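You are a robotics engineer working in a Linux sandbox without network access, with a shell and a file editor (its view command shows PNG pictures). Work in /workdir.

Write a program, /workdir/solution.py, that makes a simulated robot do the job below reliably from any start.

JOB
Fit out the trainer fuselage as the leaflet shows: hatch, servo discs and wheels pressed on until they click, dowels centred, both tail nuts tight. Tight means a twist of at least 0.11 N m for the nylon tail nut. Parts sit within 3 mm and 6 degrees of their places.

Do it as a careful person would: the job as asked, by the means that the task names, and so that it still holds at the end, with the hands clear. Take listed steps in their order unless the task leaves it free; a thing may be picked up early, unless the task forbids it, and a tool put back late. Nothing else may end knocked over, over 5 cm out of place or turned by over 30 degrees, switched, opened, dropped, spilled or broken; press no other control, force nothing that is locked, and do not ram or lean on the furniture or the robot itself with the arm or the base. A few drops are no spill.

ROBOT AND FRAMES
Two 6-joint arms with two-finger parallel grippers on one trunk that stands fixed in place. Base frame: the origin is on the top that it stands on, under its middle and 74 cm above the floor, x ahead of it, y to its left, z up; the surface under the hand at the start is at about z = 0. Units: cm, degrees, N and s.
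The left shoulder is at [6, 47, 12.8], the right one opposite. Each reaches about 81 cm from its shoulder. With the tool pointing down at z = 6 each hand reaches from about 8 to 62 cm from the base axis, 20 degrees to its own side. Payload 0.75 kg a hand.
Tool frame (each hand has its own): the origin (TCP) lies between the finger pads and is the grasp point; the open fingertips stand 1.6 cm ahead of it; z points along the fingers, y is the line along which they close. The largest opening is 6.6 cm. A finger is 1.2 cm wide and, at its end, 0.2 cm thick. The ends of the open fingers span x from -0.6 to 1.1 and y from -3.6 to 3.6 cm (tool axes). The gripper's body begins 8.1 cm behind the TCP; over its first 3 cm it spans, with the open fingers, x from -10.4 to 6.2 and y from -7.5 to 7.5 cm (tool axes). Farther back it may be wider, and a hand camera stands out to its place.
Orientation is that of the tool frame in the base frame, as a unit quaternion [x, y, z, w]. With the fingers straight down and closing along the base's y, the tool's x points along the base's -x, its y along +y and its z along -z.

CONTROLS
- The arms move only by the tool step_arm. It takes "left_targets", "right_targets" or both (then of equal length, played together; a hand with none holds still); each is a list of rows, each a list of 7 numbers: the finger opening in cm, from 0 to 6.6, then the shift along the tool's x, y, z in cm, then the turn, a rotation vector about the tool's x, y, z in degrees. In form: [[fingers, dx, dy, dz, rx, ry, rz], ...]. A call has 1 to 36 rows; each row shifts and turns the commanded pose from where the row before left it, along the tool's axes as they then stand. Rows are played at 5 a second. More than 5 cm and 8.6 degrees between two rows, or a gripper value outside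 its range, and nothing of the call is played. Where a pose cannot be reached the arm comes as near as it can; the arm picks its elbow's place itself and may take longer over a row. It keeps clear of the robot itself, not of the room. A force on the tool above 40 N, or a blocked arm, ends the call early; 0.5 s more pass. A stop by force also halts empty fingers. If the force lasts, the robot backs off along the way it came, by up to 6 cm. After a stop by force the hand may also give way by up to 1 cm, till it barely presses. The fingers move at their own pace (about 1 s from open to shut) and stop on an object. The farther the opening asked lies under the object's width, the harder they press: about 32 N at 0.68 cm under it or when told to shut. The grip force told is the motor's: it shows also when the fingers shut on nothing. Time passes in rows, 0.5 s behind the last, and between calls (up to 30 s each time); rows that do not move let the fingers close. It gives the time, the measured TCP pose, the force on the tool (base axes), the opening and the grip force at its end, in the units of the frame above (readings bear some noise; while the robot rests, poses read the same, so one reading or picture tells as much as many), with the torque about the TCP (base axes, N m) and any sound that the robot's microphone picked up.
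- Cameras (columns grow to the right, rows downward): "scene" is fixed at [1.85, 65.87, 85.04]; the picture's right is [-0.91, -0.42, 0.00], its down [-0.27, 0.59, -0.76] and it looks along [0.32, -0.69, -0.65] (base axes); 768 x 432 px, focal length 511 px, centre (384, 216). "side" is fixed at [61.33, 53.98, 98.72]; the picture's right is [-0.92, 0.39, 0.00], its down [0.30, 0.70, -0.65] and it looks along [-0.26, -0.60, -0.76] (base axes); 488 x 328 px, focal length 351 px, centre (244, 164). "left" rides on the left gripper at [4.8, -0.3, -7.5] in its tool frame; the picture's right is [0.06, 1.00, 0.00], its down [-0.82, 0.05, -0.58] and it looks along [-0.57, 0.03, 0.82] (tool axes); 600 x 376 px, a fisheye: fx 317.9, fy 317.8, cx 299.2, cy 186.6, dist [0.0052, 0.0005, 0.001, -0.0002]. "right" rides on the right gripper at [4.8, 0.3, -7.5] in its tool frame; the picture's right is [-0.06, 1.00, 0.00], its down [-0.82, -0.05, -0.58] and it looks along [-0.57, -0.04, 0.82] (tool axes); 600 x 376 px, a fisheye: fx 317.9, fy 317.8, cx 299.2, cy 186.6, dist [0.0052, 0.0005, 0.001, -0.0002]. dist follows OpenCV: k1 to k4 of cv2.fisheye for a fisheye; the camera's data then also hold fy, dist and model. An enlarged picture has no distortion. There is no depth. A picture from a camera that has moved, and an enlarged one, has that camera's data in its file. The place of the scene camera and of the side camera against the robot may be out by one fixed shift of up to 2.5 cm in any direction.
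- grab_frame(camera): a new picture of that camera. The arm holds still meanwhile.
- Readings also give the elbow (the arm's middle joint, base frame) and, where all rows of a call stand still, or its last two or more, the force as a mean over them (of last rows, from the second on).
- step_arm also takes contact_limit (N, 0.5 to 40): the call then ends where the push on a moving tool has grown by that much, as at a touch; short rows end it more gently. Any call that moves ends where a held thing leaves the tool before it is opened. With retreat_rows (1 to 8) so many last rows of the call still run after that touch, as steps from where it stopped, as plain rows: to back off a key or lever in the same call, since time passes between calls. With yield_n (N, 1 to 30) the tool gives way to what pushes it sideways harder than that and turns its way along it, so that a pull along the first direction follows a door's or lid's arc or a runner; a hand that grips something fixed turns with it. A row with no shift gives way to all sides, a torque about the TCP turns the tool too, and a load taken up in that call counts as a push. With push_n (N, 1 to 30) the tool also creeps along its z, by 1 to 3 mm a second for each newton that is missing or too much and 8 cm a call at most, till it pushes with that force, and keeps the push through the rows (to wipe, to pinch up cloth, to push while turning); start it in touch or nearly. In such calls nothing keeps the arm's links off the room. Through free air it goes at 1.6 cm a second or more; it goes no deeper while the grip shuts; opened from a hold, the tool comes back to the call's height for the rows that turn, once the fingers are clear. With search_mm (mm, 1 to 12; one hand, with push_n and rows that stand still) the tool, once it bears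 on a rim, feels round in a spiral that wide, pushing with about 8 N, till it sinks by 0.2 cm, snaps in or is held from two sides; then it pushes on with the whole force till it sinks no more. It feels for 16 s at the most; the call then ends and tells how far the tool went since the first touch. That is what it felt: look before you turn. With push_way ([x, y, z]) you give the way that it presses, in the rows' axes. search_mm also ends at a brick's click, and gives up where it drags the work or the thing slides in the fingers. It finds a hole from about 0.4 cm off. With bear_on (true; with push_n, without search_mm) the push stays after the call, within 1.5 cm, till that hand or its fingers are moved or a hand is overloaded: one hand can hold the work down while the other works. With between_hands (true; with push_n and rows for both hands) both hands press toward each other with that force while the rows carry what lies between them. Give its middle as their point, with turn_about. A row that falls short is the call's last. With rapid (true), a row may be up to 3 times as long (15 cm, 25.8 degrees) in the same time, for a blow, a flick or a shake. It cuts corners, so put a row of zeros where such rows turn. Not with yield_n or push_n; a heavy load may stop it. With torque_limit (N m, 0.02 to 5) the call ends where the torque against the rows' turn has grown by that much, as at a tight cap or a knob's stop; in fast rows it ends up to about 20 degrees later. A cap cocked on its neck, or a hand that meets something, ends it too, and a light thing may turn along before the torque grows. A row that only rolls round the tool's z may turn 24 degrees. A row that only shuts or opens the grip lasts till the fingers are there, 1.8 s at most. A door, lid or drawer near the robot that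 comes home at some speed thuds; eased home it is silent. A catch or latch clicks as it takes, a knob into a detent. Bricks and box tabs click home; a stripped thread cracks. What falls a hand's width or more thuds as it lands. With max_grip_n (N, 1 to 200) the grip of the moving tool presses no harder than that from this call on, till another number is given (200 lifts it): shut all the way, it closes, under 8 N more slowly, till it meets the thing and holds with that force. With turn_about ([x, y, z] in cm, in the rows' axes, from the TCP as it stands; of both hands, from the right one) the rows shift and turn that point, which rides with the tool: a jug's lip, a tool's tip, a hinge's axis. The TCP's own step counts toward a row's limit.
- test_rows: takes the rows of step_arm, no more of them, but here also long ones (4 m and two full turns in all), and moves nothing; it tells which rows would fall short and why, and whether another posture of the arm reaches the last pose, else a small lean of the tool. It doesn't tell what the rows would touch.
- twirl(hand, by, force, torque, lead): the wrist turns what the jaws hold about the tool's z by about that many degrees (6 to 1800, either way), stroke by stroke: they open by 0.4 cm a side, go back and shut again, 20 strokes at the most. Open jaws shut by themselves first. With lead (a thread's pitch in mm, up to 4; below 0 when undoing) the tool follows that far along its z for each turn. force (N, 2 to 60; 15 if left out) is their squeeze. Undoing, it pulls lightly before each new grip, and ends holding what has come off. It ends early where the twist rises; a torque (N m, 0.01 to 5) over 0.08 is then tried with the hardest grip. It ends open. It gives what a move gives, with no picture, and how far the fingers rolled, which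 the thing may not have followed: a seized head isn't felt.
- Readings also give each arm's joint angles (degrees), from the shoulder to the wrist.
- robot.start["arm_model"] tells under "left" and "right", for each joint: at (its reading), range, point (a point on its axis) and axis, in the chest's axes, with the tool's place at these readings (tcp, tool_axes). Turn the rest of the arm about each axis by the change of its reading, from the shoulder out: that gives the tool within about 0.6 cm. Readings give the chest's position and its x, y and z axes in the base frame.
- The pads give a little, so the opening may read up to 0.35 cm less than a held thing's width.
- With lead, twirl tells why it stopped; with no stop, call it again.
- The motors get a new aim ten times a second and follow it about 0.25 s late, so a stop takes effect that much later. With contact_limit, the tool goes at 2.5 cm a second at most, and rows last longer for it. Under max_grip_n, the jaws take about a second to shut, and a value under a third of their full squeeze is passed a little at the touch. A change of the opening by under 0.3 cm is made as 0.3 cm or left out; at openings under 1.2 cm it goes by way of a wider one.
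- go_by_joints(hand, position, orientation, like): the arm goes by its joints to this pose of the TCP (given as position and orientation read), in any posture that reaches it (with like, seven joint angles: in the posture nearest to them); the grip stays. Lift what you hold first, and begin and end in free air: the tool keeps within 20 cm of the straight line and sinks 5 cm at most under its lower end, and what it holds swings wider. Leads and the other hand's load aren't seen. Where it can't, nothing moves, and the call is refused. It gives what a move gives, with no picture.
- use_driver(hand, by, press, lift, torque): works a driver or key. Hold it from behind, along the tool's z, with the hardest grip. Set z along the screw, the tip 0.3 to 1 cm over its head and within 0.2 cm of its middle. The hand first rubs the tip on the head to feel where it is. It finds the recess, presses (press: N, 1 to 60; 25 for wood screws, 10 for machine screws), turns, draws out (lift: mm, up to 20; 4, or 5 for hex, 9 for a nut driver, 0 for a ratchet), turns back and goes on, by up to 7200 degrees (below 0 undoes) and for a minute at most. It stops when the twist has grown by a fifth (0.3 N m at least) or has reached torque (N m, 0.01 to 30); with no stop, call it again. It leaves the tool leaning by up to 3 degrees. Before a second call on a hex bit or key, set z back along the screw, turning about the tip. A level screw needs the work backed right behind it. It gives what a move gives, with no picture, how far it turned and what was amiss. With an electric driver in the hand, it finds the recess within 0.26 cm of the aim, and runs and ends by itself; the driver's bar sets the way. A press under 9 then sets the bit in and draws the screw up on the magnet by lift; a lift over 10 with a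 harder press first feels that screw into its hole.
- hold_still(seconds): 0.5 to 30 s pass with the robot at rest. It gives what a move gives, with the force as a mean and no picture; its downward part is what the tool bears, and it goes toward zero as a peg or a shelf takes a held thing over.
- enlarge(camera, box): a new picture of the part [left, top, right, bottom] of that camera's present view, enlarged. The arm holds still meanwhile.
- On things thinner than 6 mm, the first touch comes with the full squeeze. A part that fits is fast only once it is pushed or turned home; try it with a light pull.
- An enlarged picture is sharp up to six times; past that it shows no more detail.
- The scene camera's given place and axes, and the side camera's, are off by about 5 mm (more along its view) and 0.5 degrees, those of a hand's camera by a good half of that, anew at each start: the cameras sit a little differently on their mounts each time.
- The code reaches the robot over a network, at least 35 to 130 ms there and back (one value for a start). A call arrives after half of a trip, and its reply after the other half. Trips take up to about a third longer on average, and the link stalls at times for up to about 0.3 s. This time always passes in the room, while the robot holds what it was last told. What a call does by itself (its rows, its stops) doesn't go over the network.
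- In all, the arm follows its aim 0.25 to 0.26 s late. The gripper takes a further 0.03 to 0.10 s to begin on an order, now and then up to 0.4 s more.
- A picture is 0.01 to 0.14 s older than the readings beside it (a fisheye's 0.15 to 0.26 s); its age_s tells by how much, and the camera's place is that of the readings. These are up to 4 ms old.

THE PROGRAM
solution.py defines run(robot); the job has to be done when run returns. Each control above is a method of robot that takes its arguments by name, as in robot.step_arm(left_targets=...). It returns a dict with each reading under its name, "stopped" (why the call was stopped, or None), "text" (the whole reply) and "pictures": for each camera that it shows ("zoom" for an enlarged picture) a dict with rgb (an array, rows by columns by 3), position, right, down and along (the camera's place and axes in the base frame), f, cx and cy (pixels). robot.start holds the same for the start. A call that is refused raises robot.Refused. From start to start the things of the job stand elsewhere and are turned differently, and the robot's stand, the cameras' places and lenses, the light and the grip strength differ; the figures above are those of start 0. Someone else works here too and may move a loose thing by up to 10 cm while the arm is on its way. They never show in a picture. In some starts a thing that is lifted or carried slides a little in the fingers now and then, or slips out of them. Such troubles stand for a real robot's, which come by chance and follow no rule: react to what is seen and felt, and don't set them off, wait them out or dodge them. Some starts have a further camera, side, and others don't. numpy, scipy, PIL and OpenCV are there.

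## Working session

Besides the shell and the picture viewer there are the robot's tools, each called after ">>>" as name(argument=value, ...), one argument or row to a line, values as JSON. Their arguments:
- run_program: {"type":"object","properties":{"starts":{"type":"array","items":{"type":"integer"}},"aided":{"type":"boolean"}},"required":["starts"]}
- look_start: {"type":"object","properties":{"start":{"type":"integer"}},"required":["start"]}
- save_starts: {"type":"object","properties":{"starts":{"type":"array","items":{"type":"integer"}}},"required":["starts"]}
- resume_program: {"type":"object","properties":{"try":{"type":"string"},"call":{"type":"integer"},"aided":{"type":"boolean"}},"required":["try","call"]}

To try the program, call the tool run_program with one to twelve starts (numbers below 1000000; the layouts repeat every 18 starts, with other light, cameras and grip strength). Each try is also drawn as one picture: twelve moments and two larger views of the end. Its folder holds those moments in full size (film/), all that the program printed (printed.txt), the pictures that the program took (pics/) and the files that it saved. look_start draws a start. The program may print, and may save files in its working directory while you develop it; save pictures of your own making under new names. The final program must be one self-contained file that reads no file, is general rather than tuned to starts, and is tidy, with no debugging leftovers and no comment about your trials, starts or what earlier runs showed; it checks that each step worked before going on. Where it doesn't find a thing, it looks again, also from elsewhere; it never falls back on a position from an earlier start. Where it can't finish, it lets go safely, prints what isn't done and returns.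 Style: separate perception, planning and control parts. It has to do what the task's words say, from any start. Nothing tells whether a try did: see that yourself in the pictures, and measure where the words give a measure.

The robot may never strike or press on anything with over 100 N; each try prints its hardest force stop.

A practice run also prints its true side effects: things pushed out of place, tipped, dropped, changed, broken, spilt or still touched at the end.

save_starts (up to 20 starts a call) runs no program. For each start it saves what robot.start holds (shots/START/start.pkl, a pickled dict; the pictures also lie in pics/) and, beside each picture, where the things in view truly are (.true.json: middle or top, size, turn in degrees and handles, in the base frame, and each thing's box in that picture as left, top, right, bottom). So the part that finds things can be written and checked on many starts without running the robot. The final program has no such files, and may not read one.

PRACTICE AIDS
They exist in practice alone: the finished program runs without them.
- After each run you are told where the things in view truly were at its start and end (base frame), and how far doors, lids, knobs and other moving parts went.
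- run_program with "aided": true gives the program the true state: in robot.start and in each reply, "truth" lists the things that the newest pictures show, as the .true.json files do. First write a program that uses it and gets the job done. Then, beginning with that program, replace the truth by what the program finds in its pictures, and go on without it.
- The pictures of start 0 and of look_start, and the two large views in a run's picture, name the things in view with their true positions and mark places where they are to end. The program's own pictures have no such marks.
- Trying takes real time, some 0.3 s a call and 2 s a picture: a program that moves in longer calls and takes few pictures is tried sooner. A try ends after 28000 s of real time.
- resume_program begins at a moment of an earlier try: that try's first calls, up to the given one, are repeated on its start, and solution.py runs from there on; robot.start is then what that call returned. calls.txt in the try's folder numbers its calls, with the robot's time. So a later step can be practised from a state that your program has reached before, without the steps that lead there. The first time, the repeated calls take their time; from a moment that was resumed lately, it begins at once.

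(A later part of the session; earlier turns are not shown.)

```bash
cd /workdir; cat src/40_fit.py src/42_detect.py
```

```text
# ======================================================================================================
# PERCEPTION: fitting the outline of a shape to pictures
# ======================================================================================================
class Picture:
    """A distortion-free picture with its lens data and the camera's pose as it is read."""

    def __init__(self, data):
        self.rgb, self.f, self.centre = data["rgb"], float(data["f"]), np.array([data["cx"], data["cy"]]) - 0.5
        self.size = np.array(self.rgb.shape[1::-1])
        axes = Rotation.from_matrix(np.array([data["right"], data["down"], data["along"]]).T).as_matrix()
        self.camera = pose(data["position"], axes)
        self.levels = {}

    def project(self, points):
        return points[..., :2] / np.maximum(points[..., 2:], 1e-3) * self.f + self.centre

    def rays(self, pixels):
        return np.concatenate([(pixels - self.centre) / self.f, np.ones(pixels.shape[:-1] + (1,))], axis=-1)

    def contains(self, pixels, margin=0):
        return np.all((pixels >= margin) & (pixels <= self.size - 1 - margin), axis=-1)

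    def read(self, pixels, blur):
        """Colours at these pixels (rows x columns x 2) of the picture blurred by that much."""
        if blur not in self.levels:
            self.levels[blur] = cv2.GaussianBlur(self.rgb.astype(np.float32), (0, 0), blur)
        return cv2.remap(self.levels[blur], pixels.astype(np.float32), None, cv2.INTER_LINEAR, borderMode=cv2.BORDER_REPLICATE)


def tone(log_colours):
    """Log colours as brightness and two hue values, the hue weighted as the more dependable."""
    return log_colours @ np.array([[0.33, 0.9, 0.5], [0.34, -0.9, 0.5], [0.33, 0.0, -1.0]], np.float32)


class Outline:
    """Points on the visible edges of solids (given in the camera's frame), with the change of colour due at each."""

    def __init__(self, picture, solids, count, scale=1.0):
        ends, source = [np.zeros((0, 2, 3))], [np.zeros((0, 3), int)]
        for index, solid in enumerate(solids):
            if solid.traced:
                facing = (solid.planes[:, 3] > 0)[solid.sides]
                pairs = solid.ends[(facing[:, 0] != facing[:, 1]) | (solid.sharp & facing[:, 0])]
                ends.append(solid.points[pairs])
                source.append(np.c_[np.full(len(pairs), index), pairs])
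        ends, source = np.concatenate(ends), np.concatenate(source)
        low, high = self.clipped(picture, ends)
        along = ends[:, 1] - ends[:, 0]
        first, last = ends[:, 0] + low[:, None] * along, ends[:, 0] + high[:, None] * along
        chord = picture.project(last) - picture.project(first)
        length = np.linalg.norm(chord, axis=1) * (high > low)
        total = np.r_[0, np.cumsum(length)]
        marks = np.arange(1.0, total[-1], max(2.5 * scale, total[-1] / (3 * count)))
        edge = np.searchsorted(total, marks) - 1
        share = (marks - total[edge]) / length[edge]
        share = share * first[edge, 2] / (share * first[edge, 2] + (1 - share) * last[edge, 2])
        share = low[edge] + share * (high - low)[edge]
        points = ends[edge, 0] + share[:, None] * along[edge]
        pixels, normals = picture.project(points), unit(chord[edge] @ [[0, 1], [-1, 0]])
        rays = picture.rays(np.concatenate([pixels, pixels + 1.2 * scale * normals, pixels - 1.2 * scale * normals]))
        depth, paint, face = (np.array(np.split(a, 3)) for a in cast(solids, rays))
        depth = np.minimum(depth, 1e3)
        gap = np.abs(np.sum(face[1] * (rays[2 * len(points):] * depth[2][:, None] - points), axis=1))
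        crease = (np.sum(face[1] * face[2], axis=1) < 0.7) | (gap > 0.3)
        visible = (depth[0] > points[:, 2] - 0.04) & (depth[1:].min(0) > points[:, 2] - 0.5)
        keep = visible & ((paint[1] != paint[2]) | crease)
        change = tone(LOG_COLOURS[paint[1]] - LOG_COLOURS[paint[2]]) * [0.6, 1, 1]
        contrast = np.linalg.norm(change, axis=1)
        self.known = ((contrast > 0.12) & ~CHANGEABLE[paint[1]] & ~CHANGEABLE[paint[2]])[keep]
        self.weight = np.where(self.known, np.clip(0.5 + contrast[keep], 0, 1), 0.45)
        self.change, self.source, self.share = unit(change)[keep], source[edge][keep], share[keep]
        self.picture, self.points, self.pixels, self.normals = picture, points[keep], pixels[keep], normals[keep]

    @staticmethod
    def clipped(picture, ends):
        """The stretch of each edge that lies in the picture."""
        (left, top, _), (right, bottom, _) = picture.rays(np.array([[3.0, 3.0], picture.size - 4.0]))
        inside = ends @ np.array([[1, 0, -left], [-1, 0, right], [0, 1, -top], [0, -1, bottom]]).T
        slope = inside[:, 1] - inside[:, 0]
        slope[slope == 0] = 1e-12
        crossing = -inside[:, 0] / slope
        return np.where(slope > 0, crossing, 0).max(1).clip(0, 1), np.where(slope < 0, crossing, 1).min(1).clip(0, 1)

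    def gradient(self):
        """Pixels that each point moves across its edge, per centimetre along the camera's axes."""
        flat = self.normals * self.picture.f / self.points[:, 2:]
        return np.c_[flat, -np.sum(flat * self.points[:, :2], axis=1) / self.points[:, 2]]

    def jacobian(self):
        gradient = self.gradient()
        return np.c_[gradient, np.cross(self.points, gradient)]

    def response(self, reach, scale):
        """How much the picture looks like the due edge at whole steps of `scale` pixels to either side."""
        steps = np.arange(-reach - 1, reach + 2) * scale
        pixels = self.pixels[:, None] + steps[:, None] * self.normals[:, None]
        tangent = (self.normals @ [[0, 1], [-1, 0]])[:, None] * scale
        colours = sum(self.picture.read(pixels + side * tangent, 0.7 * scale) for side in (-1, 0, 1)) / 3
        rise = tone((colours[:, 2:] - colours[:, :-2]) / (colours[:, 1:-1].mean(2, keepdims=True) + 20))
        plain = tone(colours[:, 2:] - colours[:, :-2])
        signed = np.einsum("ijk,ik->ij", rise, self.change)
        size = np.linalg.norm(rise, axis=2)
        strength = np.where(self.known[:, None], np.maximum(signed, 0.12 * size), size)
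        sharpness = np.linalg.norm(plain, axis=2)
        return strength / (strength + 0.07) * self.picture.contains(pixels[:, 1:-1], 1), sharpness


class Evidence:
    """The edges found across an outline's points: for each point, the best few offsets and their scores."""

    def __init__(self, outline, reach, scale):
        score, sharpness = outline.response(reach, scale)
        middle, before, after = sharpness[:, 1:-1], sharpness[:, :-2], sharpness[:, 2:]
        peaks = np.where((middle >= before) & (middle > after), score[:, 1:-1], 0)
        peaks = np.clip((peaks - 0.15) / 0.7, 0, 1)
        order = np.argsort(-peaks, axis=1)[:, :8]
        take = lambda values: np.take_along_axis(values, order, 1)
        vertex = 0.5 * (take(before) - take(after)) / np.minimum(take(before + after - 2 * middle), -1e-6)
        self.offsets = (order + 1 - reach + vertex.clip(-0.5, 0.5)) * scale
        self.scores = take(peaks)

    def match(self, predicted, width):
        """For each point the edge that goes best with the predicted offset, and how well."""
        merit = self.scores * np.exp(-0.5 * ((self.offsets - predicted[:, None]) / width[:, None]) ** 2)
        best, rows = merit.argmax(1), np.arange(len(merit))
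        return self.offsets[rows, best], merit[rows, best]


class Fit:
    """A pose in the camera's frame, its covariance, and the share of the outline that the pictures bear out."""

    def __init__(self, found, covariance, quality=0.0, count=0, surprise=0.0):
        self.pose, self.covariance, self.quality, self.count, self.surprise = found, covariance, quality, count, surprise

    def spread(self, point):
        """Deviation of the place of a point of the shape, in centimetres."""
        return np.sqrt(np.trace(carried(self.covariance, shift(*-apply(self.pose, point)))[:3, :3]))


def search(design, evidence, weight, scale):
    """Promising starts, in units of the prior's deviations, from a grid over its most telling directions."""
    _, sizes, axes = np.linalg.svd(design, full_matrices=False)
    sizes = sizes / np.sqrt(len(design))
    step = 1.5 * scale
    while np.prod(2 * np.floor(2.8 * sizes / step) + 1) > 6000:
        step *= 1.15
    ticks = [np.arange(-n, n + 1) * step / max(size, 1e-9) for size in sizes for n in [int(2.8 * size / step)]]
    grid = np.array(list(itertools.product(*ticks))) @ axes
    grid = grid[np.sum(grid ** 2, axis=1) < 13]
    some = np.arange(0, len(design), 1 + len(design) // 300)
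    reach = int(np.abs(evidence.offsets).max() / scale) + 3
    offsets = np.arange(-reach, reach + 1) * scale
    field = (evidence.scores[some, :, None] * np.exp(-0.5 * ((evidence.offsets[some, :, None] - offsets) / step) ** 2)).max(1)
    cells = np.rint(grid @ design[some].T / scale).astype(int).clip(-reach, reach) + reach
    merit = field[np.arange(len(some)), cells] @ weight[some] / weight[some].sum() - 0.003 * np.sum(grid ** 2, axis=1)
    starts = []
    for index in np.argsort(-merit)[:200]:
        if len(starts) < 6 and all(np.sqrt(np.mean((design @ (grid[index] - s)) ** 2)) > 2 * step for s in starts):
            starts.append(grid[index])
    return starts, step


def settle(design, evidence, weight, start, prior_offset, widths, noise):
    """Robust least squares from a start; gives the step, its information matrix and each point's merit."""
    step = start
    for width in widths:
        offsets, merit = evidence.match(design @ step, width * np.ones(len(design)))
        share = weight * merit / noise ** 2
        information = design.T @ (design * share[:, None]) + np.eye(len(step))
        step = np.linalg.solve(information, design.T @ (share * offsets) - prior_offset)
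    return step, information, evidence.match(design @ step, widths[-1] * np.ones(len(design)))[1]


def fit(pictures, solids, guess, covariance, others=(), count=450):
    """Fits solids to pictures taken from one place. `guess` is their pose in the camera's frame, `covariance` that of
    a twist in that frame, and `others` are solids in that frame which may hide them or lie behind them."""
    values, vectors = np.linalg.eigh(covariance)
    root = vectors * np.sqrt(np.maximum(values, 1e-14))
    others = placed(others, np.eye(4), traced=False)
    found, state, left, result = guess, np.zeros(6), np.eye(6), Fit(guess, covariance)
    calm = 0
    for _ in range(9):
        scene = placed(solids, found) + others
        outlines = [o for o in (Outline(p, scene, count) for p in pictures) if len(o.points)]
        if sum(len(o.points) for o in outlines) < 15:
            return Fit(guess, covariance)
        design = np.vstack([o.jacobian() for o in outlines]) @ root
        motion = np.sqrt(np.mean(np.sum((design @ left) ** 2, axis=1)))
        scale = 1 if motion < 6 else 2 if motion < 20 else 3 if motion < 40 else 5
        reach = int(np.clip(3.2 * motion / scale + 4, 5, 60))
        parts = [Evidence(o, reach, scale) for o in outlines]
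        evidence, weight = parts[0], np.concatenate([o.weight for o in outlines])
        evidence.offsets, evidence.scores = np.vstack([e.offsets for e in parts]), np.vstack([e.scores for e in parts])
        noise = 0.35 * scale * np.sqrt(max(1.0, len(design) / 40))
        starts, width = search(design @ left, evidence, weight, scale) if motion > 2 else ([np.zeros(6)], 1.5)
        widths = np.geomspace(1.3 * width, 0.9 * scale, 7)
        trials = [settle(design, evidence, weight, left @ start, state, widths, noise) for start in starts]
        step, information, merit = max(trials, key=lambda t: t[2] @ weight / weight.sum() - 0.004 * np.sum((state + t[0]) ** 2))
        state = state + step
        found = twist_pose(root @ step) @ found
        moved = np.sqrt(np.mean((design @ step) ** 2))
        result = Fit(found, root @ np.linalg.inv(information) @ root.T, merit @ weight / weight.sum(), len(design), np.linalg.norm(state))
        calm = calm + 1 if scale == 1 and moved < 1.0 else 0
        if calm >= 2 or (calm and moved < 0.25):
            break
        left = left * min(0.6, max(0.3 * moved, 0.7 * scale) / max(motion, 1e-6))
    return result


# ======================================================================================================
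# PERCEPTION: noticing things by their colours
# ======================================================================================================
WORK_AREA = np.array([[END_WALL, BACK_WALL], [TAPE_LINE + 2, 46]])


def within(points, area):
    return np.all((points[..., :2] > area[0]) & (points[..., :2] < area[1]), axis=-1)


class Colouring:
    """How much each pixel looks like each colour of the kit, once the light is judged from the mat."""

    def __init__(self, picture, camera, hiding=()):
        """`camera` is the camera's pose over the table; what the solids `hiding` (in its frame) cover is left out."""
        self.picture, self.camera, self.palette, self.maps = picture, camera, tone(LOG_COLOURS), {}
        self.clear = np.ones(picture.rgb.shape[:2], np.uint8)
        for solid in hiding:
            if solid.points[:, 2].max() > 1:
                corners = picture.project(np.maximum(solid.points, [-np.inf, -np.inf, 1]))
                cv2.fillConvexPoly(self.clear, cv2.convexHull(corners.astype(np.int32)), 0)
        tones = tone(np.log(cv2.GaussianBlur(picture.rgb.astype(np.float32), (0, 0), 1.0) + 20))
        coarse = tones[::6, ::6]
        spots = self.spot(np.stack(np.meshgrid(*[np.arange(0, n, 6) for n in picture.size]), axis=-1), 0)
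        table = within(spots, WORK_AREA) & (self.clear[::6, ::6] > 0)
        mat = self.commonest(coarse[table] if table.sum() > 200 else coarse.reshape(-1, 3), self.palette[0])
        bare = np.exp(-0.5 * np.sum(((coarse - mat) / [0.3, 0.03, 0.04]) ** 2, axis=2))
        light = cv2.GaussianBlur(bare[..., None] * (coarse - mat), (0, 0), 9) / (cv2.GaussianBlur(bare, (0, 0), 9)[..., None] + 0.02)
        change = tones - cv2.resize((mat + light).astype(np.float32), tuple(picture.size))
        self.tones = change + self.palette[0].astype(np.float32)
        bright, green, blue = np.moveaxis(cv2.GaussianBlur(change, (0, 0), 1.0), -1, 0)
        misfit = (bright / np.where(bright > 0, 0.3, 0.9)) ** 2 + (green / 0.05) ** 2 + (blue / np.where(blue > 0, 0.08, 0.25)) ** 2
        self.ground = 1 / (1 + misfit ** 3)

    def spot(self, pixels, height):
        """Where the rays through these pixels come down to that height."""
        rays = self.picture.rays(pixels) @ self.camera[:3, :3].T
        return self.camera[:3, 3] + rays * (height - self.camera[2, 3]) / np.minimum(rays[..., 2:], -1e-3)

    @staticmethod
    def commonest(tones, usual):
        trials, voters = tones[::1 + len(tones) // 200], tones[::1 + len(tones) // 1500]
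        votes = np.exp(-0.5 * np.sum(((trials[:, None] - voters) / [0.15, 0.025, 0.03]) ** 2, axis=2)).sum(1)
        best = trials[np.argmax(votes * np.exp(-0.5 * np.sum(((trials - usual) / [0.6, 0.1, 0.25]) ** 2, axis=1)))]
        weights = np.exp(-0.5 * np.sum(((tones - best) / [0.2, 0.03, 0.04]) ** 2, axis=1))
        return weights @ tones / weights.sum()

    def likeness(self, colour):
        """From 0 to 1 for each pixel; the more a colour stands out from the mat, the more it may vary."""
        if colour not in self.maps:
            contrast = np.abs(self.palette[colour] - self.palette[0])
            spread = np.array([0.2, 0.05, 0.06]) + [0.25, 0.22, 0.22] * np.r_[contrast[0], [np.hypot(*contrast[1:])] * 2]
            misfit = ((self.tones - self.palette[colour]) / (spread * (2.2 if CHANGEABLE[colour] else 1))).astype(np.float32)
            self.maps[colour] = (1 - self.ground) / (1 + (np.einsum("ijk,ijk->ij", misfit, misfit) / 5) ** 3)
        return self.maps[colour]


class Template:
    """The colours due at points of a thing, as seen from a place, and the points round it that lie off it."""

    def __init__(self, kind, eye, count=200):
        view = pose(eye, Rotation.align_vectors([kind.centre - eye], [UP])[0].as_matrix())
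        corners = apply(inverse(view), kind.points)
        flat, distance = corners[:, :2] / corners[:, 2:], np.linalg.norm(kind.centre - eye)
        rim = 0.6 / distance
        low, high = flat.min(0) - 1.2 * rim, flat.max(0) + 1.2 * rim
        step = min(np.sqrt(np.prod(high - low)) / 24, 0.5 / distance)
        grid = np.stack(np.meshgrid(np.arange(low[0], high[0], step), np.arange(low[1], high[1], step)), axis=-1)
        rays = np.c_[grid.reshape(-1, 2), np.ones(grid[..., 0].size)]
        depth, paint, _ = cast(placed(kind.solids, inverse(view)), rays)
        hit = np.isfinite(depth)
        gap, nearest = ndimage.distance_transform_edt(~hit.reshape(grid.shape[:2]), return_indices=True)
        nearest = np.ravel_multi_index(nearest, gap.shape).ravel()
        groups = np.where(hit, paint + 1, 0)
        keep = np.nonzero((gap.ravel() * step <= rim * 1.01) & ~(hit & DULL[paint]))[0]
        chance = np.bincount(groups[keep])[groups[keep]] ** -0.5
        keep = RANDOM.choice(keep, count, p=chance / chance.sum())
        self.points = apply(view, rays[keep] * depth[nearest[keep], None])
        self.colours, self.inside = paint[nearest[keep]], hit[keep]

    def scores(self, colouring, poses, least_seen=0.85):
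        """From 0 to 1, for the thing at each of these poses over the table."""
        picture, views = colouring.picture, inverse(colouring.camera) @ poses
        pixels = picture.project(self.points @ views[:, :3, :3].transpose(0, 2, 1) + views[:, None, :3, 3])
        columns, rows = np.moveaxis(np.rint(pixels).clip(0, picture.size - 1).astype(int), -1, 0)
        seen = picture.contains(pixels) & (colouring.clear[rows, columns] > 0)
        likeness = np.empty(seen.shape)
        for colour in np.unique(self.colours):
            some = self.colours == colour
            likeness[:, some] = colouring.likeness(colour)[rows[:, some], columns[:, some]]
        inside, outside = seen & self.inside, seen & ~self.inside
        filled = np.sum(likeness * inside, axis=1) / (inside.sum(1) + 1)
        spilt = np.sum((0.6 * likeness + 0.4 - 0.4 * colouring.ground[rows, columns]) * outside, axis=1) / (outside.sum(1) + 1)
        return filled * (1 - spilt) * np.minimum(1, seen.mean(1) / least_seen)


def on_table(places):
    """Poses from rows of x, y and heading."""
    poses = np.tile(np.eye(4), (len(places), 1, 1))
    poses[:, :3, :3] = Rotation.from_rotvec(np.radians(places[:, 2:]) * UP).as_matrix()
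    poses[:, :2, 3] = places[:, :2]
    return poses


def climb(score, place, spread):
    """A random search for the best x, y and heading near a place, in steps along the thing's own axes."""
    for shrink in (1, 1, 0.7, 0.5, 0.35, 0.2):
        steps = RANDOM.normal(size=(50, 3)) * (RANDOM.random((50, 3)) < 0.6) * spread * shrink
        places = np.vstack([place, place + apply(spin("z", place[2]), steps)])
        values = score(places)
        place = places[values.argmax()]
    return values.max(), place


def blobs(colouring, colour, area):
    """Pixels where about that many square pixels of a colour lie together."""
    likeness = colouring.likeness(colour) * colouring.clear
    _, _, stats, centres = cv2.connectedComponentsWithStats((likeness > 0.5).astype(np.uint8))
    misfit = np.abs(np.log(stats[1:, cv2.CC_STAT_AREA] / area))
    found = [centres[1 + i] for i in np.argsort(misfit)[:10] if misfit[i] < 1.5]
    small, width = cv2.resize(likeness, None, fx=0.25, fy=0.25, interpolation=cv2.INTER_AREA), np.sqrt(area) / 12
    peaks = cv2.GaussianBlur(small, (0, 0), width) - cv2.GaussianBlur(small, (0, 0), 2.5 * width)
    rows, columns = np.nonzero((peaks == ndimage.maximum_filter(peaks, 2 * int(2 * width) + 1)) & (peaks > 0.15))
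    for index in np.argsort(-peaks[rows, columns])[:5]:
        pixel = np.array([columns[index], rows[index]]) * 4 + 1.5
        if all(np.linalg.norm(pixel - other) > 0.5 * np.sqrt(area) for other in found):
            found.append(pixel)
    return found


def notice(kind, rest, colouring):
    """Scores and poses of what looks like this kind, lying on the table in that way."""
    camera, eye, found = colouring.camera, colouring.camera[:3, 3], []
    height = apply(rest, kind.centre)[2]
    area = kind.marked_area * (colouring.picture.f * camera[2, 2] / (eye[2] - height)) ** 2
    for pixel in blobs(colouring, kind.mark, area):
        spot = colouring.spot(pixel, height)
        if not within(spot, WORK_AREA):
            continue
        trials = []
        for turn in np.arange(0, kind.period or 1, 20 if kind.radius < 5 else 12) - kind.period / 2:
            start = shift(*spot[:2]) @ spin("z", turn) @ rest
            template = Template(kind, apply(inverse(start), eye))
            score = lambda places, template=template: template.scores(colouring, on_table(places) @ rest)
            marks = apply(start, template.points[template.inside & (template.colours == kind.mark)])
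            if len(marks):
                marks = np.vstack([marks.mean(0), marks[:24]])
                moves = colouring.spot(pixel, marks[:, 2:]) - marks
                places = np.c_[spot[:2] + moves[:, :2], np.full(len(marks), turn)]
                values = score(places)
                trials.append((values.max(), score, places[values.argmax()]))
        spread = np.r_[0.2 + 0.07 * np.ptp(apply(rest, kind.points), axis=0)[:2], 6]
        best = [climb(score, place, spread) for value, score, place in sorted(trials, key=lambda t: -t[0])[:4] if value > 0.15]
        found += [(value, shift(x, y) @ spin("z", wrap(turn, kind.period or 1)) @ rest) for value, (x, y, turn) in best if value > 0.35]
    return sorted(found, key=lambda f: -f[0])


def notice_fuselage(colouring, reach, hiding=()):
    """The pose of what looks most like the fuselage, or like a good part of it, within an x, y and heading."""
    ticks = [np.arange(-size, size + 0.1, step) for size, step in zip(reach, (1.5, 1.5, 4))]
    places, view = np.array(list(itertools.product(*ticks))), inverse(colouring.camera)
    template = Template(FUSELAGE, FUSELAGE.centre + 100 * unit(colouring.camera[:3, 3] - FUSELAGE.centre), 600)
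    score = lambda some: template.scores(colouring, on_table(some), 0.25)
    values = np.concatenate([score(some) for some in np.array_split(places, 1 + len(places) // 300)])
    found = []
    for _ in range(5):
        start = places[values.argmax()]
        values[np.linalg.norm(places[:, :2] - start[:2], axis=1) < 3.1] = 0
        value, place = climb(score, start, np.array([0.8, 0.8, 1.5]))
        where = on_table(place[None])[0]
        leeway = doubt(0.4, 2) + doubt([1, 1, 0.5], [0, 0, 2], view @ where @ pose(FUSELAGE.centre))
        found.append((value * fit([colouring.picture], FUSELAGE.solids, view @ where, leeway, hiding).quality, where))
    return max(found, key=lambda f: f[0])[1]
```

```bash
cd /workdir; cat src/44_calibration.py src/46_scene.py src/50_room.py; cat dev/trace.py dev/state.py dev/show.py dev/pr.py dev/x2.py build.sh
```

```text
# ======================================================================================================
# PERCEPTION: where the hands truly are. From here on, poses are in the fuselage's frame.
# ======================================================================================================
SIDES = ("left", "right")


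def read_pose(readings, side):
    return pose(readings[side + "_position"], Rotation.from_quat(readings[side + "_orientation"]).as_matrix())


def twist_spread(centimetres, degrees):
    return np.r_[[centimetres] * 3, [np.radians(degrees)] * 3]


class Calibration:
    """A Kalman filter over the fuselage's x, y and heading and, for each arm, its joint offsets, its camera's mount,
    its footing, and a remainder that holds only near the posture in which it was seen."""
    OFFSETS, MOUNT, FOOTING, REMAINDER = np.arange(24).reshape(4, 6)
    ARM_SPREAD = np.r_[0.8, 0.4, 0.4, 2.5, 2.5, 2.5, twist_spread(0.3, 0.3), twist_spread(0.1, 0.12), twist_spread(0.06, 0.13)]

    def __init__(self, start):
        self.arms = {side: Kinematics(start, side) for side in SIDES}
        self.drawn_mounts = {side: inverse(read_pose(start, side)) @ Picture(start["pictures"][side]).camera for side in SIDES}
        self.first = {"left": 3, "right": 27}
        self.postures = {side: np.zeros(6) for side in SIDES}
        self.state = np.r_[42.0, 12.0, 90.0, np.zeros(48)]
        self.covariance = np.diag(np.r_[1.5, 1.5, 2, self.ARM_SPREAD, self.ARM_SPREAD] ** 2)

    @property
    def fuselage(self):
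        """Its pose in the robot's base frame."""
        return shift(*self.state[:2]) @ spin("z", self.state[2])

    def move_fuselage(self, change):
        found = self.fuselage @ change
        self.state[:3] = *found[:2, 3], heading(found)

    def value(self, side, part):
        return self.state[self.first[side] + part]

    def mount(self, side):
        return twist_pose(self.value(side, self.MOUNT)) @ self.drawn_mounts[side]

    def base(self, side):
        shoulder = pose(self.arms[side].shoulder)
        return inverse(self.fuselage) @ shoulder @ twist_pose(self.value(side, self.FOOTING)) @ inverse(shoulder)

    def links(self, side, joints):
        """The true frames of the joints and, last, of the tool, at these joint readings."""
        frames = self.base(side) @ np.array(self.arms[side].frames(joints + self.value(side, self.OFFSETS)))
        frames[-1] = frames[-1] @ twist_pose(self.value(side, self.REMAINDER))
        return frames

    def tool(self, side, joints):
        return self.links(side, joints)[-1]

    def joints(self, side, tools):
        """The joint readings at which the tool truly has these poses."""
        bare = inverse(self.base(side)) @ tools @ inverse(twist_pose(self.value(side, self.REMAINDER)))
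        return self.arms[side].solve(bare) - self.value(side, self.OFFSETS)

    def arrive(self, side, joints):
        """Lets the remainder fade with the way that the arm has gone."""
        kept = np.exp(-np.linalg.norm(joints - self.postures[side]) / 60)
        slots, self.postures[side] = self.first[side] + self.REMAINDER, joints
        self.state[slots] *= kept
        self.covariance[slots] *= kept
        self.covariance[:, slots] *= kept
        self.covariance[slots, slots] += (1 - kept ** 2) * self.ARM_SPREAD[self.REMAINDER] ** 2

    def scene_effect(self, side, joints):
        """How a change of the state moves the fuselage and the table in the camera's frame."""
        arm, tool = self.arms[side], self.fuselage @ self.tool(side, joints)
        effect = np.zeros((6, len(self.state)))
        effect[:, :3] = adjoint(pose(self.fuselage[:3, 3]))[:, [0, 1, 5]] * [1, 1, np.radians(1)]
        effect[:, self.first[side]:][:, :24] = -np.c_[
            arm.twists(joints + self.value(side, self.OFFSETS)), adjoint(tool), adjoint(pose(arm.shoulder)), adjoint(tool)]
        return adjoint(inverse(tool @ self.mount(side))) @ effect

    def finger_effect(self, side):
        effect = np.zeros((6, len(self.state)))
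        effect[:, self.first[side] + self.MOUNT] = -adjoint(inverse(self.mount(side)))
        return effect

    def spread(self, effect):
        return effect @ self.covariance @ effect.T

    def learn(self, effect, guess, prior, found):
        """Takes in a fit that began from this guess and covariance."""
        gain = self.covariance @ effect.T @ np.linalg.inv(prior)
        self.state = self.state + gain @ pose_twist(found.pose @ inverse(guess))
        self.covariance = self.covariance + gain @ (found.covariance - prior) @ gain.T
        self.covariance += np.diag(np.r_[0, 0, 0, 0.01 * self.ARM_SPREAD, 0.01 * self.ARM_SPREAD] ** 2)


# ======================================================================================================
# PERCEPTION: the things on the bench, and what one picture tells about them
# ======================================================================================================
KIT = {TANK: 1, HATCH: 1, PACK: 1, RECEIVER: 1, SERVO: 3, DISC: 3, DOWEL: 2, TAILPLANE: 1, FIN: 1, NUT: 2, WHEEL: 2}
BENCH = [solid.prepare() for solid in bench_shape()]
OVERHEAD = [solid for solid in FUSELAGE.solids if solid.points[:, 2].min() > 2.5]


class Thing:
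    def __init__(self, kind, where, merit=1.0):
        self.kind, self.pose, self.merit = kind, where, merit

    @property
    def centre(self):
        return apply(self.pose, self.kind.centre)

    def solids(self):
        return placed(self.kind.solids, self.pose)

    def leeway(self, centimetres, degrees):
        """The covariance of its pose if it may have shifted and turned that much on the table."""
        return doubt([centimetres, centimetres, 0.03], [0.3, 0.3, degrees if self.kind.period else 0.1], pose(self.centre))

    def footprint(self):
        return cv2.convexHull(apply(self.pose, self.kind.points)[:, :2].astype(np.float32))

    def overlaps(self, other):
        if np.linalg.norm(self.centre - other.centre) > self.kind.radius + other.kind.radius:
            return False
        first, second = self.footprint(), other.footprint()
        return cv2.intersectConvexConvex(first, second)[0] > 0.15 * min(cv2.contourArea(first), cv2.contourArea(second))


class Scene:
    def __init__(self):
        self.loose, self.fitted, self.stands = [], [], []

    def solids(self, without=None):
        return self.stands + [solid for thing in self.loose + self.fitted if thing is not without for solid in thing.solids()]

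    def missing(self, kind):
        return KIT[kind] - sum(thing.kind is kind for thing in self.loose + self.fitted)

    def adopt(self, candidates):
        """Takes the likeliest of these for the things that are missing; each place is explained only once."""
        adopted = []
        for thing in sorted(candidates, key=lambda c: -c.merit * c.kind.radius ** 0.15):
            if self.missing(thing.kind) and not any(thing.overlaps(other) for other in self.loose):
                self.loose.append(thing)
                adopted.append(thing)
        return adopted


class Sight:
    """A picture from a hand's camera."""

    def __init__(self, calibration, side, data, opening):
        self.calibration, self.side, self.picture, self.opening = calibration, side, Picture(data), opening
        self.joints = calibration.arms[side].solve(self.picture.camera @ inverse(calibration.drawn_mounts[side]))
        calibration.arrive(side, self.joints)
        self.carried = []

    @property
    def camera(self):
        return self.calibration.tool(self.side, self.joints) @ self.calibration.mount(self.side)

    def hand(self):
        """The fingers and their load, in the camera's frame."""
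        return placed(finger_shape(self.opening) + self.carried, inverse(self.calibration.mount(self.side)))

    def colouring(self, hiding=()):
        return Colouring(self.picture, self.camera, self.hand() + placed(hiding, inverse(self.camera)))

    def shows(self, thing):
        """Whether a thing lies in the picture, hidden neither by the hand nor by the fuselage."""
        points = apply(inverse(self.camera) @ thing.pose, thing.kind.points[::1 + len(thing.kind.points) // 30])
        depth = cast(self.hand() + placed(FUSELAGE.solids, inverse(self.camera)), points)[0]
        return np.mean(self.picture.contains(self.picture.project(points), 5) & (depth > 0.99)) > 0.9

    def teach(self, effect, solids, guess, noise, others, least):
        prior = self.calibration.spread(effect) + noise
        found = fit([self.picture], solids, guess, prior, others)
        good = found.quality > least and found.count > 60 and found.surprise < 6.5
        if good:
            self.calibration.learn(effect, guess, prior, found)
        return good

    def fix_on_fingers(self):
        guess = inverse(self.calibration.mount(self.side))
        return self.teach(self.calibration.finger_effect(self.side), finger_shape(self.opening), guess, doubt(0.03, 0.1), [], 0.5)

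    def fix_on_fuselage(self, others=(), least=0.45):
        effect, guess = self.calibration.scene_effect(self.side, self.joints), inverse(self.camera)
        return self.teach(effect, FUSELAGE.solids, guess, doubt(0.02, 0.06), self.hand() + placed(others, guess), least)

    def measure(self, thing, covariance, others=()):
        """Fits a thing that is not held; `covariance` is that of its pose, in the fuselage's frame."""
        view = inverse(self.camera)
        prior = carried(covariance, view) + self.calibration.spread(self.calibration.scene_effect(self.side, self.joints))
        found = fit([self.picture], thing.kind.solids, view @ thing.pose, prior,
                    self.hand() + placed(FUSELAGE.solids + list(others), view), 300)
        found.pose, found.covariance = self.camera @ found.pose, carried(found.covariance, self.camera)
        return found

    def measure_held(self, kind, hold, covariance, others=()):
        """Fits a held thing; its pose `hold` and the covariance are in the tool's frame."""
        mount = self.calibration.mount(self.side)
        found = fit([self.picture], kind.solids, inverse(mount) @ hold, carried(covariance, inverse(mount)),
                    self.hand() + placed(FUSELAGE.solids + list(others), inverse(self.camera)))
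        found.pose, found.covariance = mount @ found.pose, carried(found.covariance, mount)
        return found

    def candidates(self, kinds):
        """What may be things of these kinds on the table."""
        colouring, found = self.colouring(OVERHEAD), []
        for kind in kinds:
            for rest in kind.rests:
                tried = []
                for score, where in notice(kind, rest, colouring):
                    thing, turn = Thing(kind, where), heading(where @ inverse(rest))
                    if any(np.linalg.norm(thing.centre - at) < 0.8 and abs(wrap(turn - way, kind.period or 1)) < 30 for at, way in tried):
                        continue
                    tried.append((thing.centre, turn))
                    seen = self.measure(thing, thing.leeway(0.3, 6))
                    if seen.quality > 0.5 and score * seen.quality > 0.3:
                        found.append(Thing(kind, seen.pose, score * seen.quality))
        return found


# ======================================================================================================
# PLANNING: room to move
# ======================================================================================================
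def skin(solids, spacing, margin=0.0):
    """Balls (x, y, z, radius) spread over the surface of solids."""
    points = []
    for solid in solids:
        for corners in solid.points[ConvexHull(solid.points).simplices]:
            n = int(1.5 * np.linalg.norm(corners - np.roll(corners, 1, 0), axis=1).max() / spacing) + 1
            points.append(np.array([(i, j, n - i - j) for i in range(n + 1) for j in range(n + 1 - i)]) @ corners / n)
    points = np.vstack(points)
    points = points[np.argsort(-np.linalg.norm(points - points.mean(0), axis=1))]
    points = points[np.unique(np.floor(points / spacing), axis=0, return_index=True)[1]]
    return np.c_[points, np.full(len(points), margin)]


def moved_balls(matrix, balls):
    return np.c_[apply(matrix, balls[:, :3]), balls[:, 3]]


FINGER_BALLS = np.vstack([skin(finger_shape(0)[:1], 0.55), skin(finger_shape(0)[1:2], 1.2)])
FINGER_BALLS[:, 3] = 0.03 * (1.6 - FINGER_BALLS[:, 2])
BODY_BALLS = skin(gripper_shape(), 1.5, 0.4)


def hand_balls(opening):
    finger = FINGER_BALLS + [0, opening / 2, 0, 0]
    return np.vstack([finger, finger * [1, -1, 1, 1]])


def arm_balls(links):
    """The upper arm and the forearm, from the frames of the joints."""
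    shoulder, elbow, wrist = links[[1, 2, 4], :3, 3]
    knuckle = shoulder + links[1, :3, 2] * (links[1, :3, 2] @ (elbow - shoulder))
    housing = [point + side * links[1, :3, 1] for point in (knuckle, elbow) for side in (2, -2)]
    return np.c_[np.vstack([np.linspace(shoulder, knuckle, 7)[3:], housing, np.linspace(elbow, wrist, 8)]), np.full(16, 4.2)]


class Room:
    """Solids to keep clear of."""

    def __init__(self, solids):
        self.solids = [solid.prepare() for solid in solids]
        self.low = np.array([solid.points.min(0) for solid in self.solids])
        self.high = np.array([solid.points.max(0) for solid in self.solids])

    def gap(self, balls, most):
        """The least distance between balls and solids, as far as it is less than `most`."""
        points, radii = balls[:, :3], balls[:, 3]
        low, high = (points - radii[:, None]).min(0), (points + radii[:, None]).max(0)
        apart = np.linalg.norm(np.maximum(np.maximum(self.low - high, low - self.high), 0), axis=1)
        for index in np.argsort(apart):
            if apart[index] >= max(most, 1e-6):
                break
            beyond = np.maximum(self.low[index] - points, points - self.high[index])
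            boxed = np.maximum(beyond, 0)
            boxed = np.sqrt(np.einsum("ij,ij->i", boxed, boxed))
            near = np.nonzero(boxed - radii < max(most, 1e-6))[0]
            if len(near):
                planes = self.solids[index].planes
                distance = (points[near] @ planes[:, :3].T + planes[:, 3]).max(1)
                most = min(most, (np.where(boxed[near] > 0, np.maximum(distance, boxed[near]), distance) - radii[near]).min())
        return most

    def hand_gap(self, tool, opening, most):
        return self.gap(moved_balls(tool, BODY_BALLS), self.gap(moved_balls(tool, hand_balls(opening)), most))


# ---------------------------------------------------------------- development trace
import pickle, time, traceback
np.set_printoptions(precision=2, suppress=True, linewidth=220)
LOG = []
def _wrap(cls, name, after):
    inner = getattr(cls, name)
    def outer(self, *a, **k):
        r = inner(self, *a, **k)
        after(self, r, *a, **k)
        return r
    setattr(cls, name, outer)
def _caller(n=3):
    return "/".join(f.name for f in traceback.extract_stack()[-n - 6:-2] if f.name not in ("outer", "<lambda>", "_caller", "<module>"))
_hand_play = Hand.play
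def _play(h, poses, **k):
    try: _hand_play(h, poses, **k)
    finally:
        LOG.append(dict(kind="play", by=_caller(), side=h.side, n=len(poses), options=k, joints=h.joints, aim=h.arm.solve(poses[-1] if poses else h.command), ways=h.ways.copy(),
                    tool=h.tool, fingers=h.fingers, reply={a: b for a, b in h.reply.items() if a != "pictures"}))
Hand.play = _play
def _homed(h, r, goal, way, before, *a, **k):
    LOG.append(dict(kind="homed", miss=h.miss(pose(-before * way) @ goal, (0.3, 0, 1.6)), t=h.reply["t"]))
_wrap(Hand, "creep", _homed)
_sight_init = Sight.__init__
def _init(self, cal, side, data, opening):
    _sight_init(self, cal, side, data, opening)
    self.number = sum(l["kind"] == "sight" for l in LOG)
    LOG.append(dict(kind="sight", by=_caller(), side=side, number=self.number, data={**data, "rgb": cv2.imencode(".png", data["rgb"])[1]}, opening=opening,
                    state=cal.state.copy(), covariance=cal.covariance.copy(), camera=self.camera, truth=list(TRUTH)))
Sight.__init__ = _init
_fit = fit
def fit(pictures, solids, guess, covariance, others=(), count=450):
    r = _fit(pictures, solids, guess, covariance, others, count)
    by = _caller()
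    if "candidates" not in by and "notice" not in by:
        name = next((k.name for k in [FUSELAGE, *KIT] if k.solids is solids), "fingers")
        LOG.append(dict(kind="fit", by=by, name=name, guess=guess, prior=covariance, pose=r.pose, covariance=r.covariance, quality=r.quality, count=r.count,
                        surprise=r.surprise, sight=sum(l["kind"] == "sight" for l in LOG) - 1))
    return r
_print = print
def print(*a):
    LOG.append(dict(kind="print", text=" ".join(str(np.round(x, 2)) if isinstance(x, float) else str(x) for x in a)))
    if any(w in LOG[-1]["text"] for w in ("TROUBLE", "FAILED", "NOT ", "Traceback", "Error", "real", "strokes", "done", "Done", "dragged")): _print(LOG[-1]["text"][:900])
import io, base64, zlib
CALLS = [0]
class Counted:
    def __init__(self, robot): self.robot, self.start, self.Refused = robot, robot.start, robot.Refused
    def __getattr__(self, name):
        def call(**k):
            CALLS[0] += 1
            r = getattr(self.robot, name)(**k)
            if name not in ("step_arm", "enlarge", "go_by_joints"):
                LOG.append(dict(kind="call", name=name, args=k, reply={a: b for a, b in r.items() if a != "pictures"}))
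            if r.get("truth"): TRUTH[:] = r["truth"]
            return r
        return call
TRUTH = []
def _shared():
    return {**{k.name: k for k in KIT}, **{"seat " + s.name: s for s in SEATS}}
def checkpoint(job, name):
    out = io.BytesIO(); p = pickle.Pickler(out); ids = {id(v): k for k, v in _shared().items()}; ids[id(job.robot)] = "robot"
    p.persistent_id = lambda o: ids.get(id(o)) or ("class " + o.__name__ if isinstance(o, type) and globals().get(o.__name__) is o and o.__module__ == __name__ else None)
    replies = {h: h.reply for h in job.hands.values()}
    for h in replies: h.reply = {a: b for a, b in h.reply.items() if a != "pictures"}
    p.dump(job)
    LOG.append(dict(kind="checkpoint", name=name, call=CALLS[0], data=zlib.compress(out.getvalue())))
def restore(robot, data=None):
    u = pickle.Unpickler(io.BytesIO(zlib.decompress(data or base64.b64decode(CHECKPOINT)))); shared = {**_shared(), "robot": robot}
    u.persistent_load = lambda k: globals()[k[6:]] if k.startswith("class ") else shared[k]
    return u.load()
_fit_part = Job.fit_part
def _checked(job, seat):
    checkpoint(job, seat.name)
    return _fit_part(job, seat)
Job.fit_part = _checked
_run = run
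def run(robot):
    began = time.time()
    import threading, ctypes
    me, done = threading.get_ident(), threading.Event()
    def watchdog():
        last, since = None, time.time()
        while not done.wait(5):
            if CALLS[0] != last: last, since = CALLS[0], time.time()
            if time.time() - began > globals().get("TIME_LIMIT", 900) or time.time() - since > 300:
                ctypes.pythonapi.PyThreadState_SetAsyncExc(ctypes.c_ulong(me), ctypes.py_object(TimeoutError))
    threading.Thread(target=watchdog, daemon=True).start()
    CALLS[0] = globals().get("FIRST_CALL", 0)
    try:
        globals().get("experiment", _run)(Counted(robot))
    except Exception:
        print(traceback.format_exc()[-700:])
    done.set()
    print("real", round(time.time() - began), "cpu", round(time.process_time()))
    pickle.dump(LOG, open("log.pkl", "wb"))
exec(open('/workdir/dev/show.py').read().split("if __name__")[0])
exec(open('/workdir/dev/why.py').read())
import io,zlib
def job_at(L,name,which=-1):
    c=[l for l in L if l['kind']=='checkpoint' and l['name']==name][which]
    u=pickle.Unpickler(io.BytesIO(zlib.decompress(c['data']))); shared={**{k.name:k for k in KIT},**{'seat '+s.name:s for s in SEATS},'robot':None}
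    u.persistent_load=lambda k: globals()[k[6:]] if k.startswith('class ') else shared[k]
    return u.load()
def tilt(T): return np.degrees(np.arccos(-T[2,2]))
exec(open('/workdir/dev/common.py').read())
KN={k.name:k for k in [FUSELAGE,*KIT]}
def load(r):
    d=sorted(glob.glob(f'/workdir/runs/{r}*'),key=len)[0]; return pickle.load(open(d+'/log.pkl','rb'))
def pic(L,n):
    s=[l for l in L if l['kind']=='sight'][n]; return Picture({**s['data'],'rgb':cv2.imdecode(s['data']['rgb'],1)})
def overlay(L,n,gamma=0.8):
    p=pic(L,n); s=[l for l in L if l['kind']=='sight'][n]; img=(255*(p.rgb/255.)**gamma).astype(np.uint8)
    for l in L:
        if l['kind']=='fit' and l['sight']==n:
            sol=KN[l['name']].solids if l['name'] in KN else finger_shape(s['opening'])
            img=draw(p,placed(sol,l['pose']),img=img,count=300,col=(255,0,255) if l['name']!='fuselage' else (0,255,0))
    img=np.ascontiguousarray(img[::-1,::-1]); cv2.putText(img,str(n),(5,20),0,.7,(255,255,0),2); return img
def text(L,a=0,b=9999):
    for i,l in enumerate(L):
        if not a<=i<b: continue
        by='/'.join(l.get('by','').split('/')[-3:])
        if l['kind']=='play':
            r=l['reply']; s=l['side']; T=l['tool']
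            print(i,f"t{r['t']} {s[0]} {by} n{l['n']}",l['options'] or '','tip',apply(T,[.3,0,1.6]),'lag',l['joints']-l['aim'],''.join('-+'[int(w>0)] for w in l['ways']),'F',np.array(r[s+'_force']),f"o{r[s+'_gripper_width']}",r['stopped'] or '',r.get('heard') or '')
        elif l['kind']=='fit':
            d=inverse(l['guess'])@l['pose']; c=KN[l['name']].centre if l['name'] in KN and l['name']!='fuselage' else inverse(l['guess'])[:3,:]@[0,0,12,1]
            print(i,f"  fit s{l['sight']} {l['name']} q{l['quality']:.2f} n{l['count']} s{l['surprise']:.1f} d",apply(d,c)-c,np.degrees(turn_vector(d)))
        elif l['kind']=='checkpoint': print(i,'==',l['name'],'call',l['call'])
        elif l['kind']=='call': print(i,l['name'],l['args'],l['reply']['text'][:l['reply']['text'].find('t: ')][:400],l['reply'].get('heard'))
        elif l['kind']=='homed': print(i,'  homed',l['miss'])
        elif l['kind']=='print': print(i,'>>',l['text'][:200])
if __name__=='__main__':
    L=load(sys.argv[1])
    if len(sys.argv)>2 and sys.argv[2]=='p': 
        ns=list(map(int,sys.argv[3:])); sheet([overlay(L,n) for n in ns],'/workdir/v/a.png',3 if len(ns)!=4 else 2,1 if len(ns)<=6 else .8,rot=False)
    else: text(L,*map(int,sys.argv[2:]))
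import sys,glob,pickle,re
for d in sorted(glob.glob(f'/workdir/runs/{sys.argv[1]}*')):
    try: L=pickle.load(open(d+'/log.pkl','rb'))
    except Exception as e: print(d,e); continue
    print('=====',d.split('/')[-1]); n=-1; t=0
    for i,l in enumerate(L):
        if l['kind']=='sight': n+=1
        if l['kind']=='play': t=l['reply']['t']
        if l['kind']=='print' and re.search(sys.argv[2] if len(sys.argv)>2 else '',l['text']): print(f'{i} s{n} t{t:.0f}',re.sub(r' +',' ',l['text'])[:220])
TIME_LIMIT = 1100
def MISAIM(seat, attempt):
    if seat.kind is DISC and seat.clicks and attempt == 0:
        a = RANDOM.uniform(0, 6.28); print("misaim", 0.2 * np.cos(a), 0.2 * np.sin(a)); return shift(0.2 * np.cos(a), 0.2 * np.sin(a))
    return np.eye(4)
def reach_map(job):
    hand = job.hands["right"]; sh = hand.arm.shoulder; rng = np.random.default_rng(0)
    job.move(hand, job.calibration.tool("right", np.array([0, -5, 110, 0, 70, 0.])))
    for i in range(140):
        r, az, t, yaw = rng.uniform(12, 22), rng.uniform(-60, 30), rng.choice([-15, 0, 15, 30]), rng.uniform(-40, 40)
        T = pose([sh[0], sh[1], 2.9]) @ spin("z", az) @ shift(x=r) @ spin("z", yaw) @ spin("y", 180 + t)
        step = inverse(hand.command) @ T
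        try: txt = job.robot.test_rows(right_targets=[[6.6, *map(float, step[:3, 3]), *map(float, np.degrees(turn_vector(step)))]])["text"]
        except Exception as e: txt = repr(e)
        LOG.append(dict(kind="reach", T=T, par=(r, az, t, yaw), text=txt))
def experiment(robot):
    n = start_number(robot)
    job = Job(robot); job.survey()
    if n == 4:
        GRIPS[WHEEL].append(Grip((0, 0, 0), 90, 10, 5.5, 0.6, aside=0.4)); SEATS[16].short = 1.45; SEATS[16].clear = 2.6
        inner = Planner.seat_costs
        def forced(self, seat):
            r = inner(self, seat)
            if seat is SEATS[16]:
                r["right"][0][-1] = 0; r["right"][1][-1] = seat.pose @ spin("y", -13) @ spin("z", 180)
            return r
        Planner.seat_costs = forced
    if n == 1: reach_map(job)
    todo = {17: (12, 13, 14, 15), 6: (12, 13, 14, 15), 8: (12, 13, 14, 15), 1: (12, 13, 15), 15: (16, 17, 10, 11, 0, 1), 14: (16, 17, 10, 11, 12, 13), 4: (16, 17, 10, 11, 12)}.get(n, (*range(4, 12), 16, 17))
    for i in todo:
        try: job.do_step(SEATS[i])
        except Trouble as e:
            print(SEATS[i].name, "FAILED", e)
            if i in (12, 13): break
    for hand in job.hands.values(): job.park(hand)
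#!/bin/sh
# usage: build.sh [dev files...]
cd /workdir && cat src/*.py "$@" > solution.py && python -m py_compile solution.py && wc -l solution.py
```

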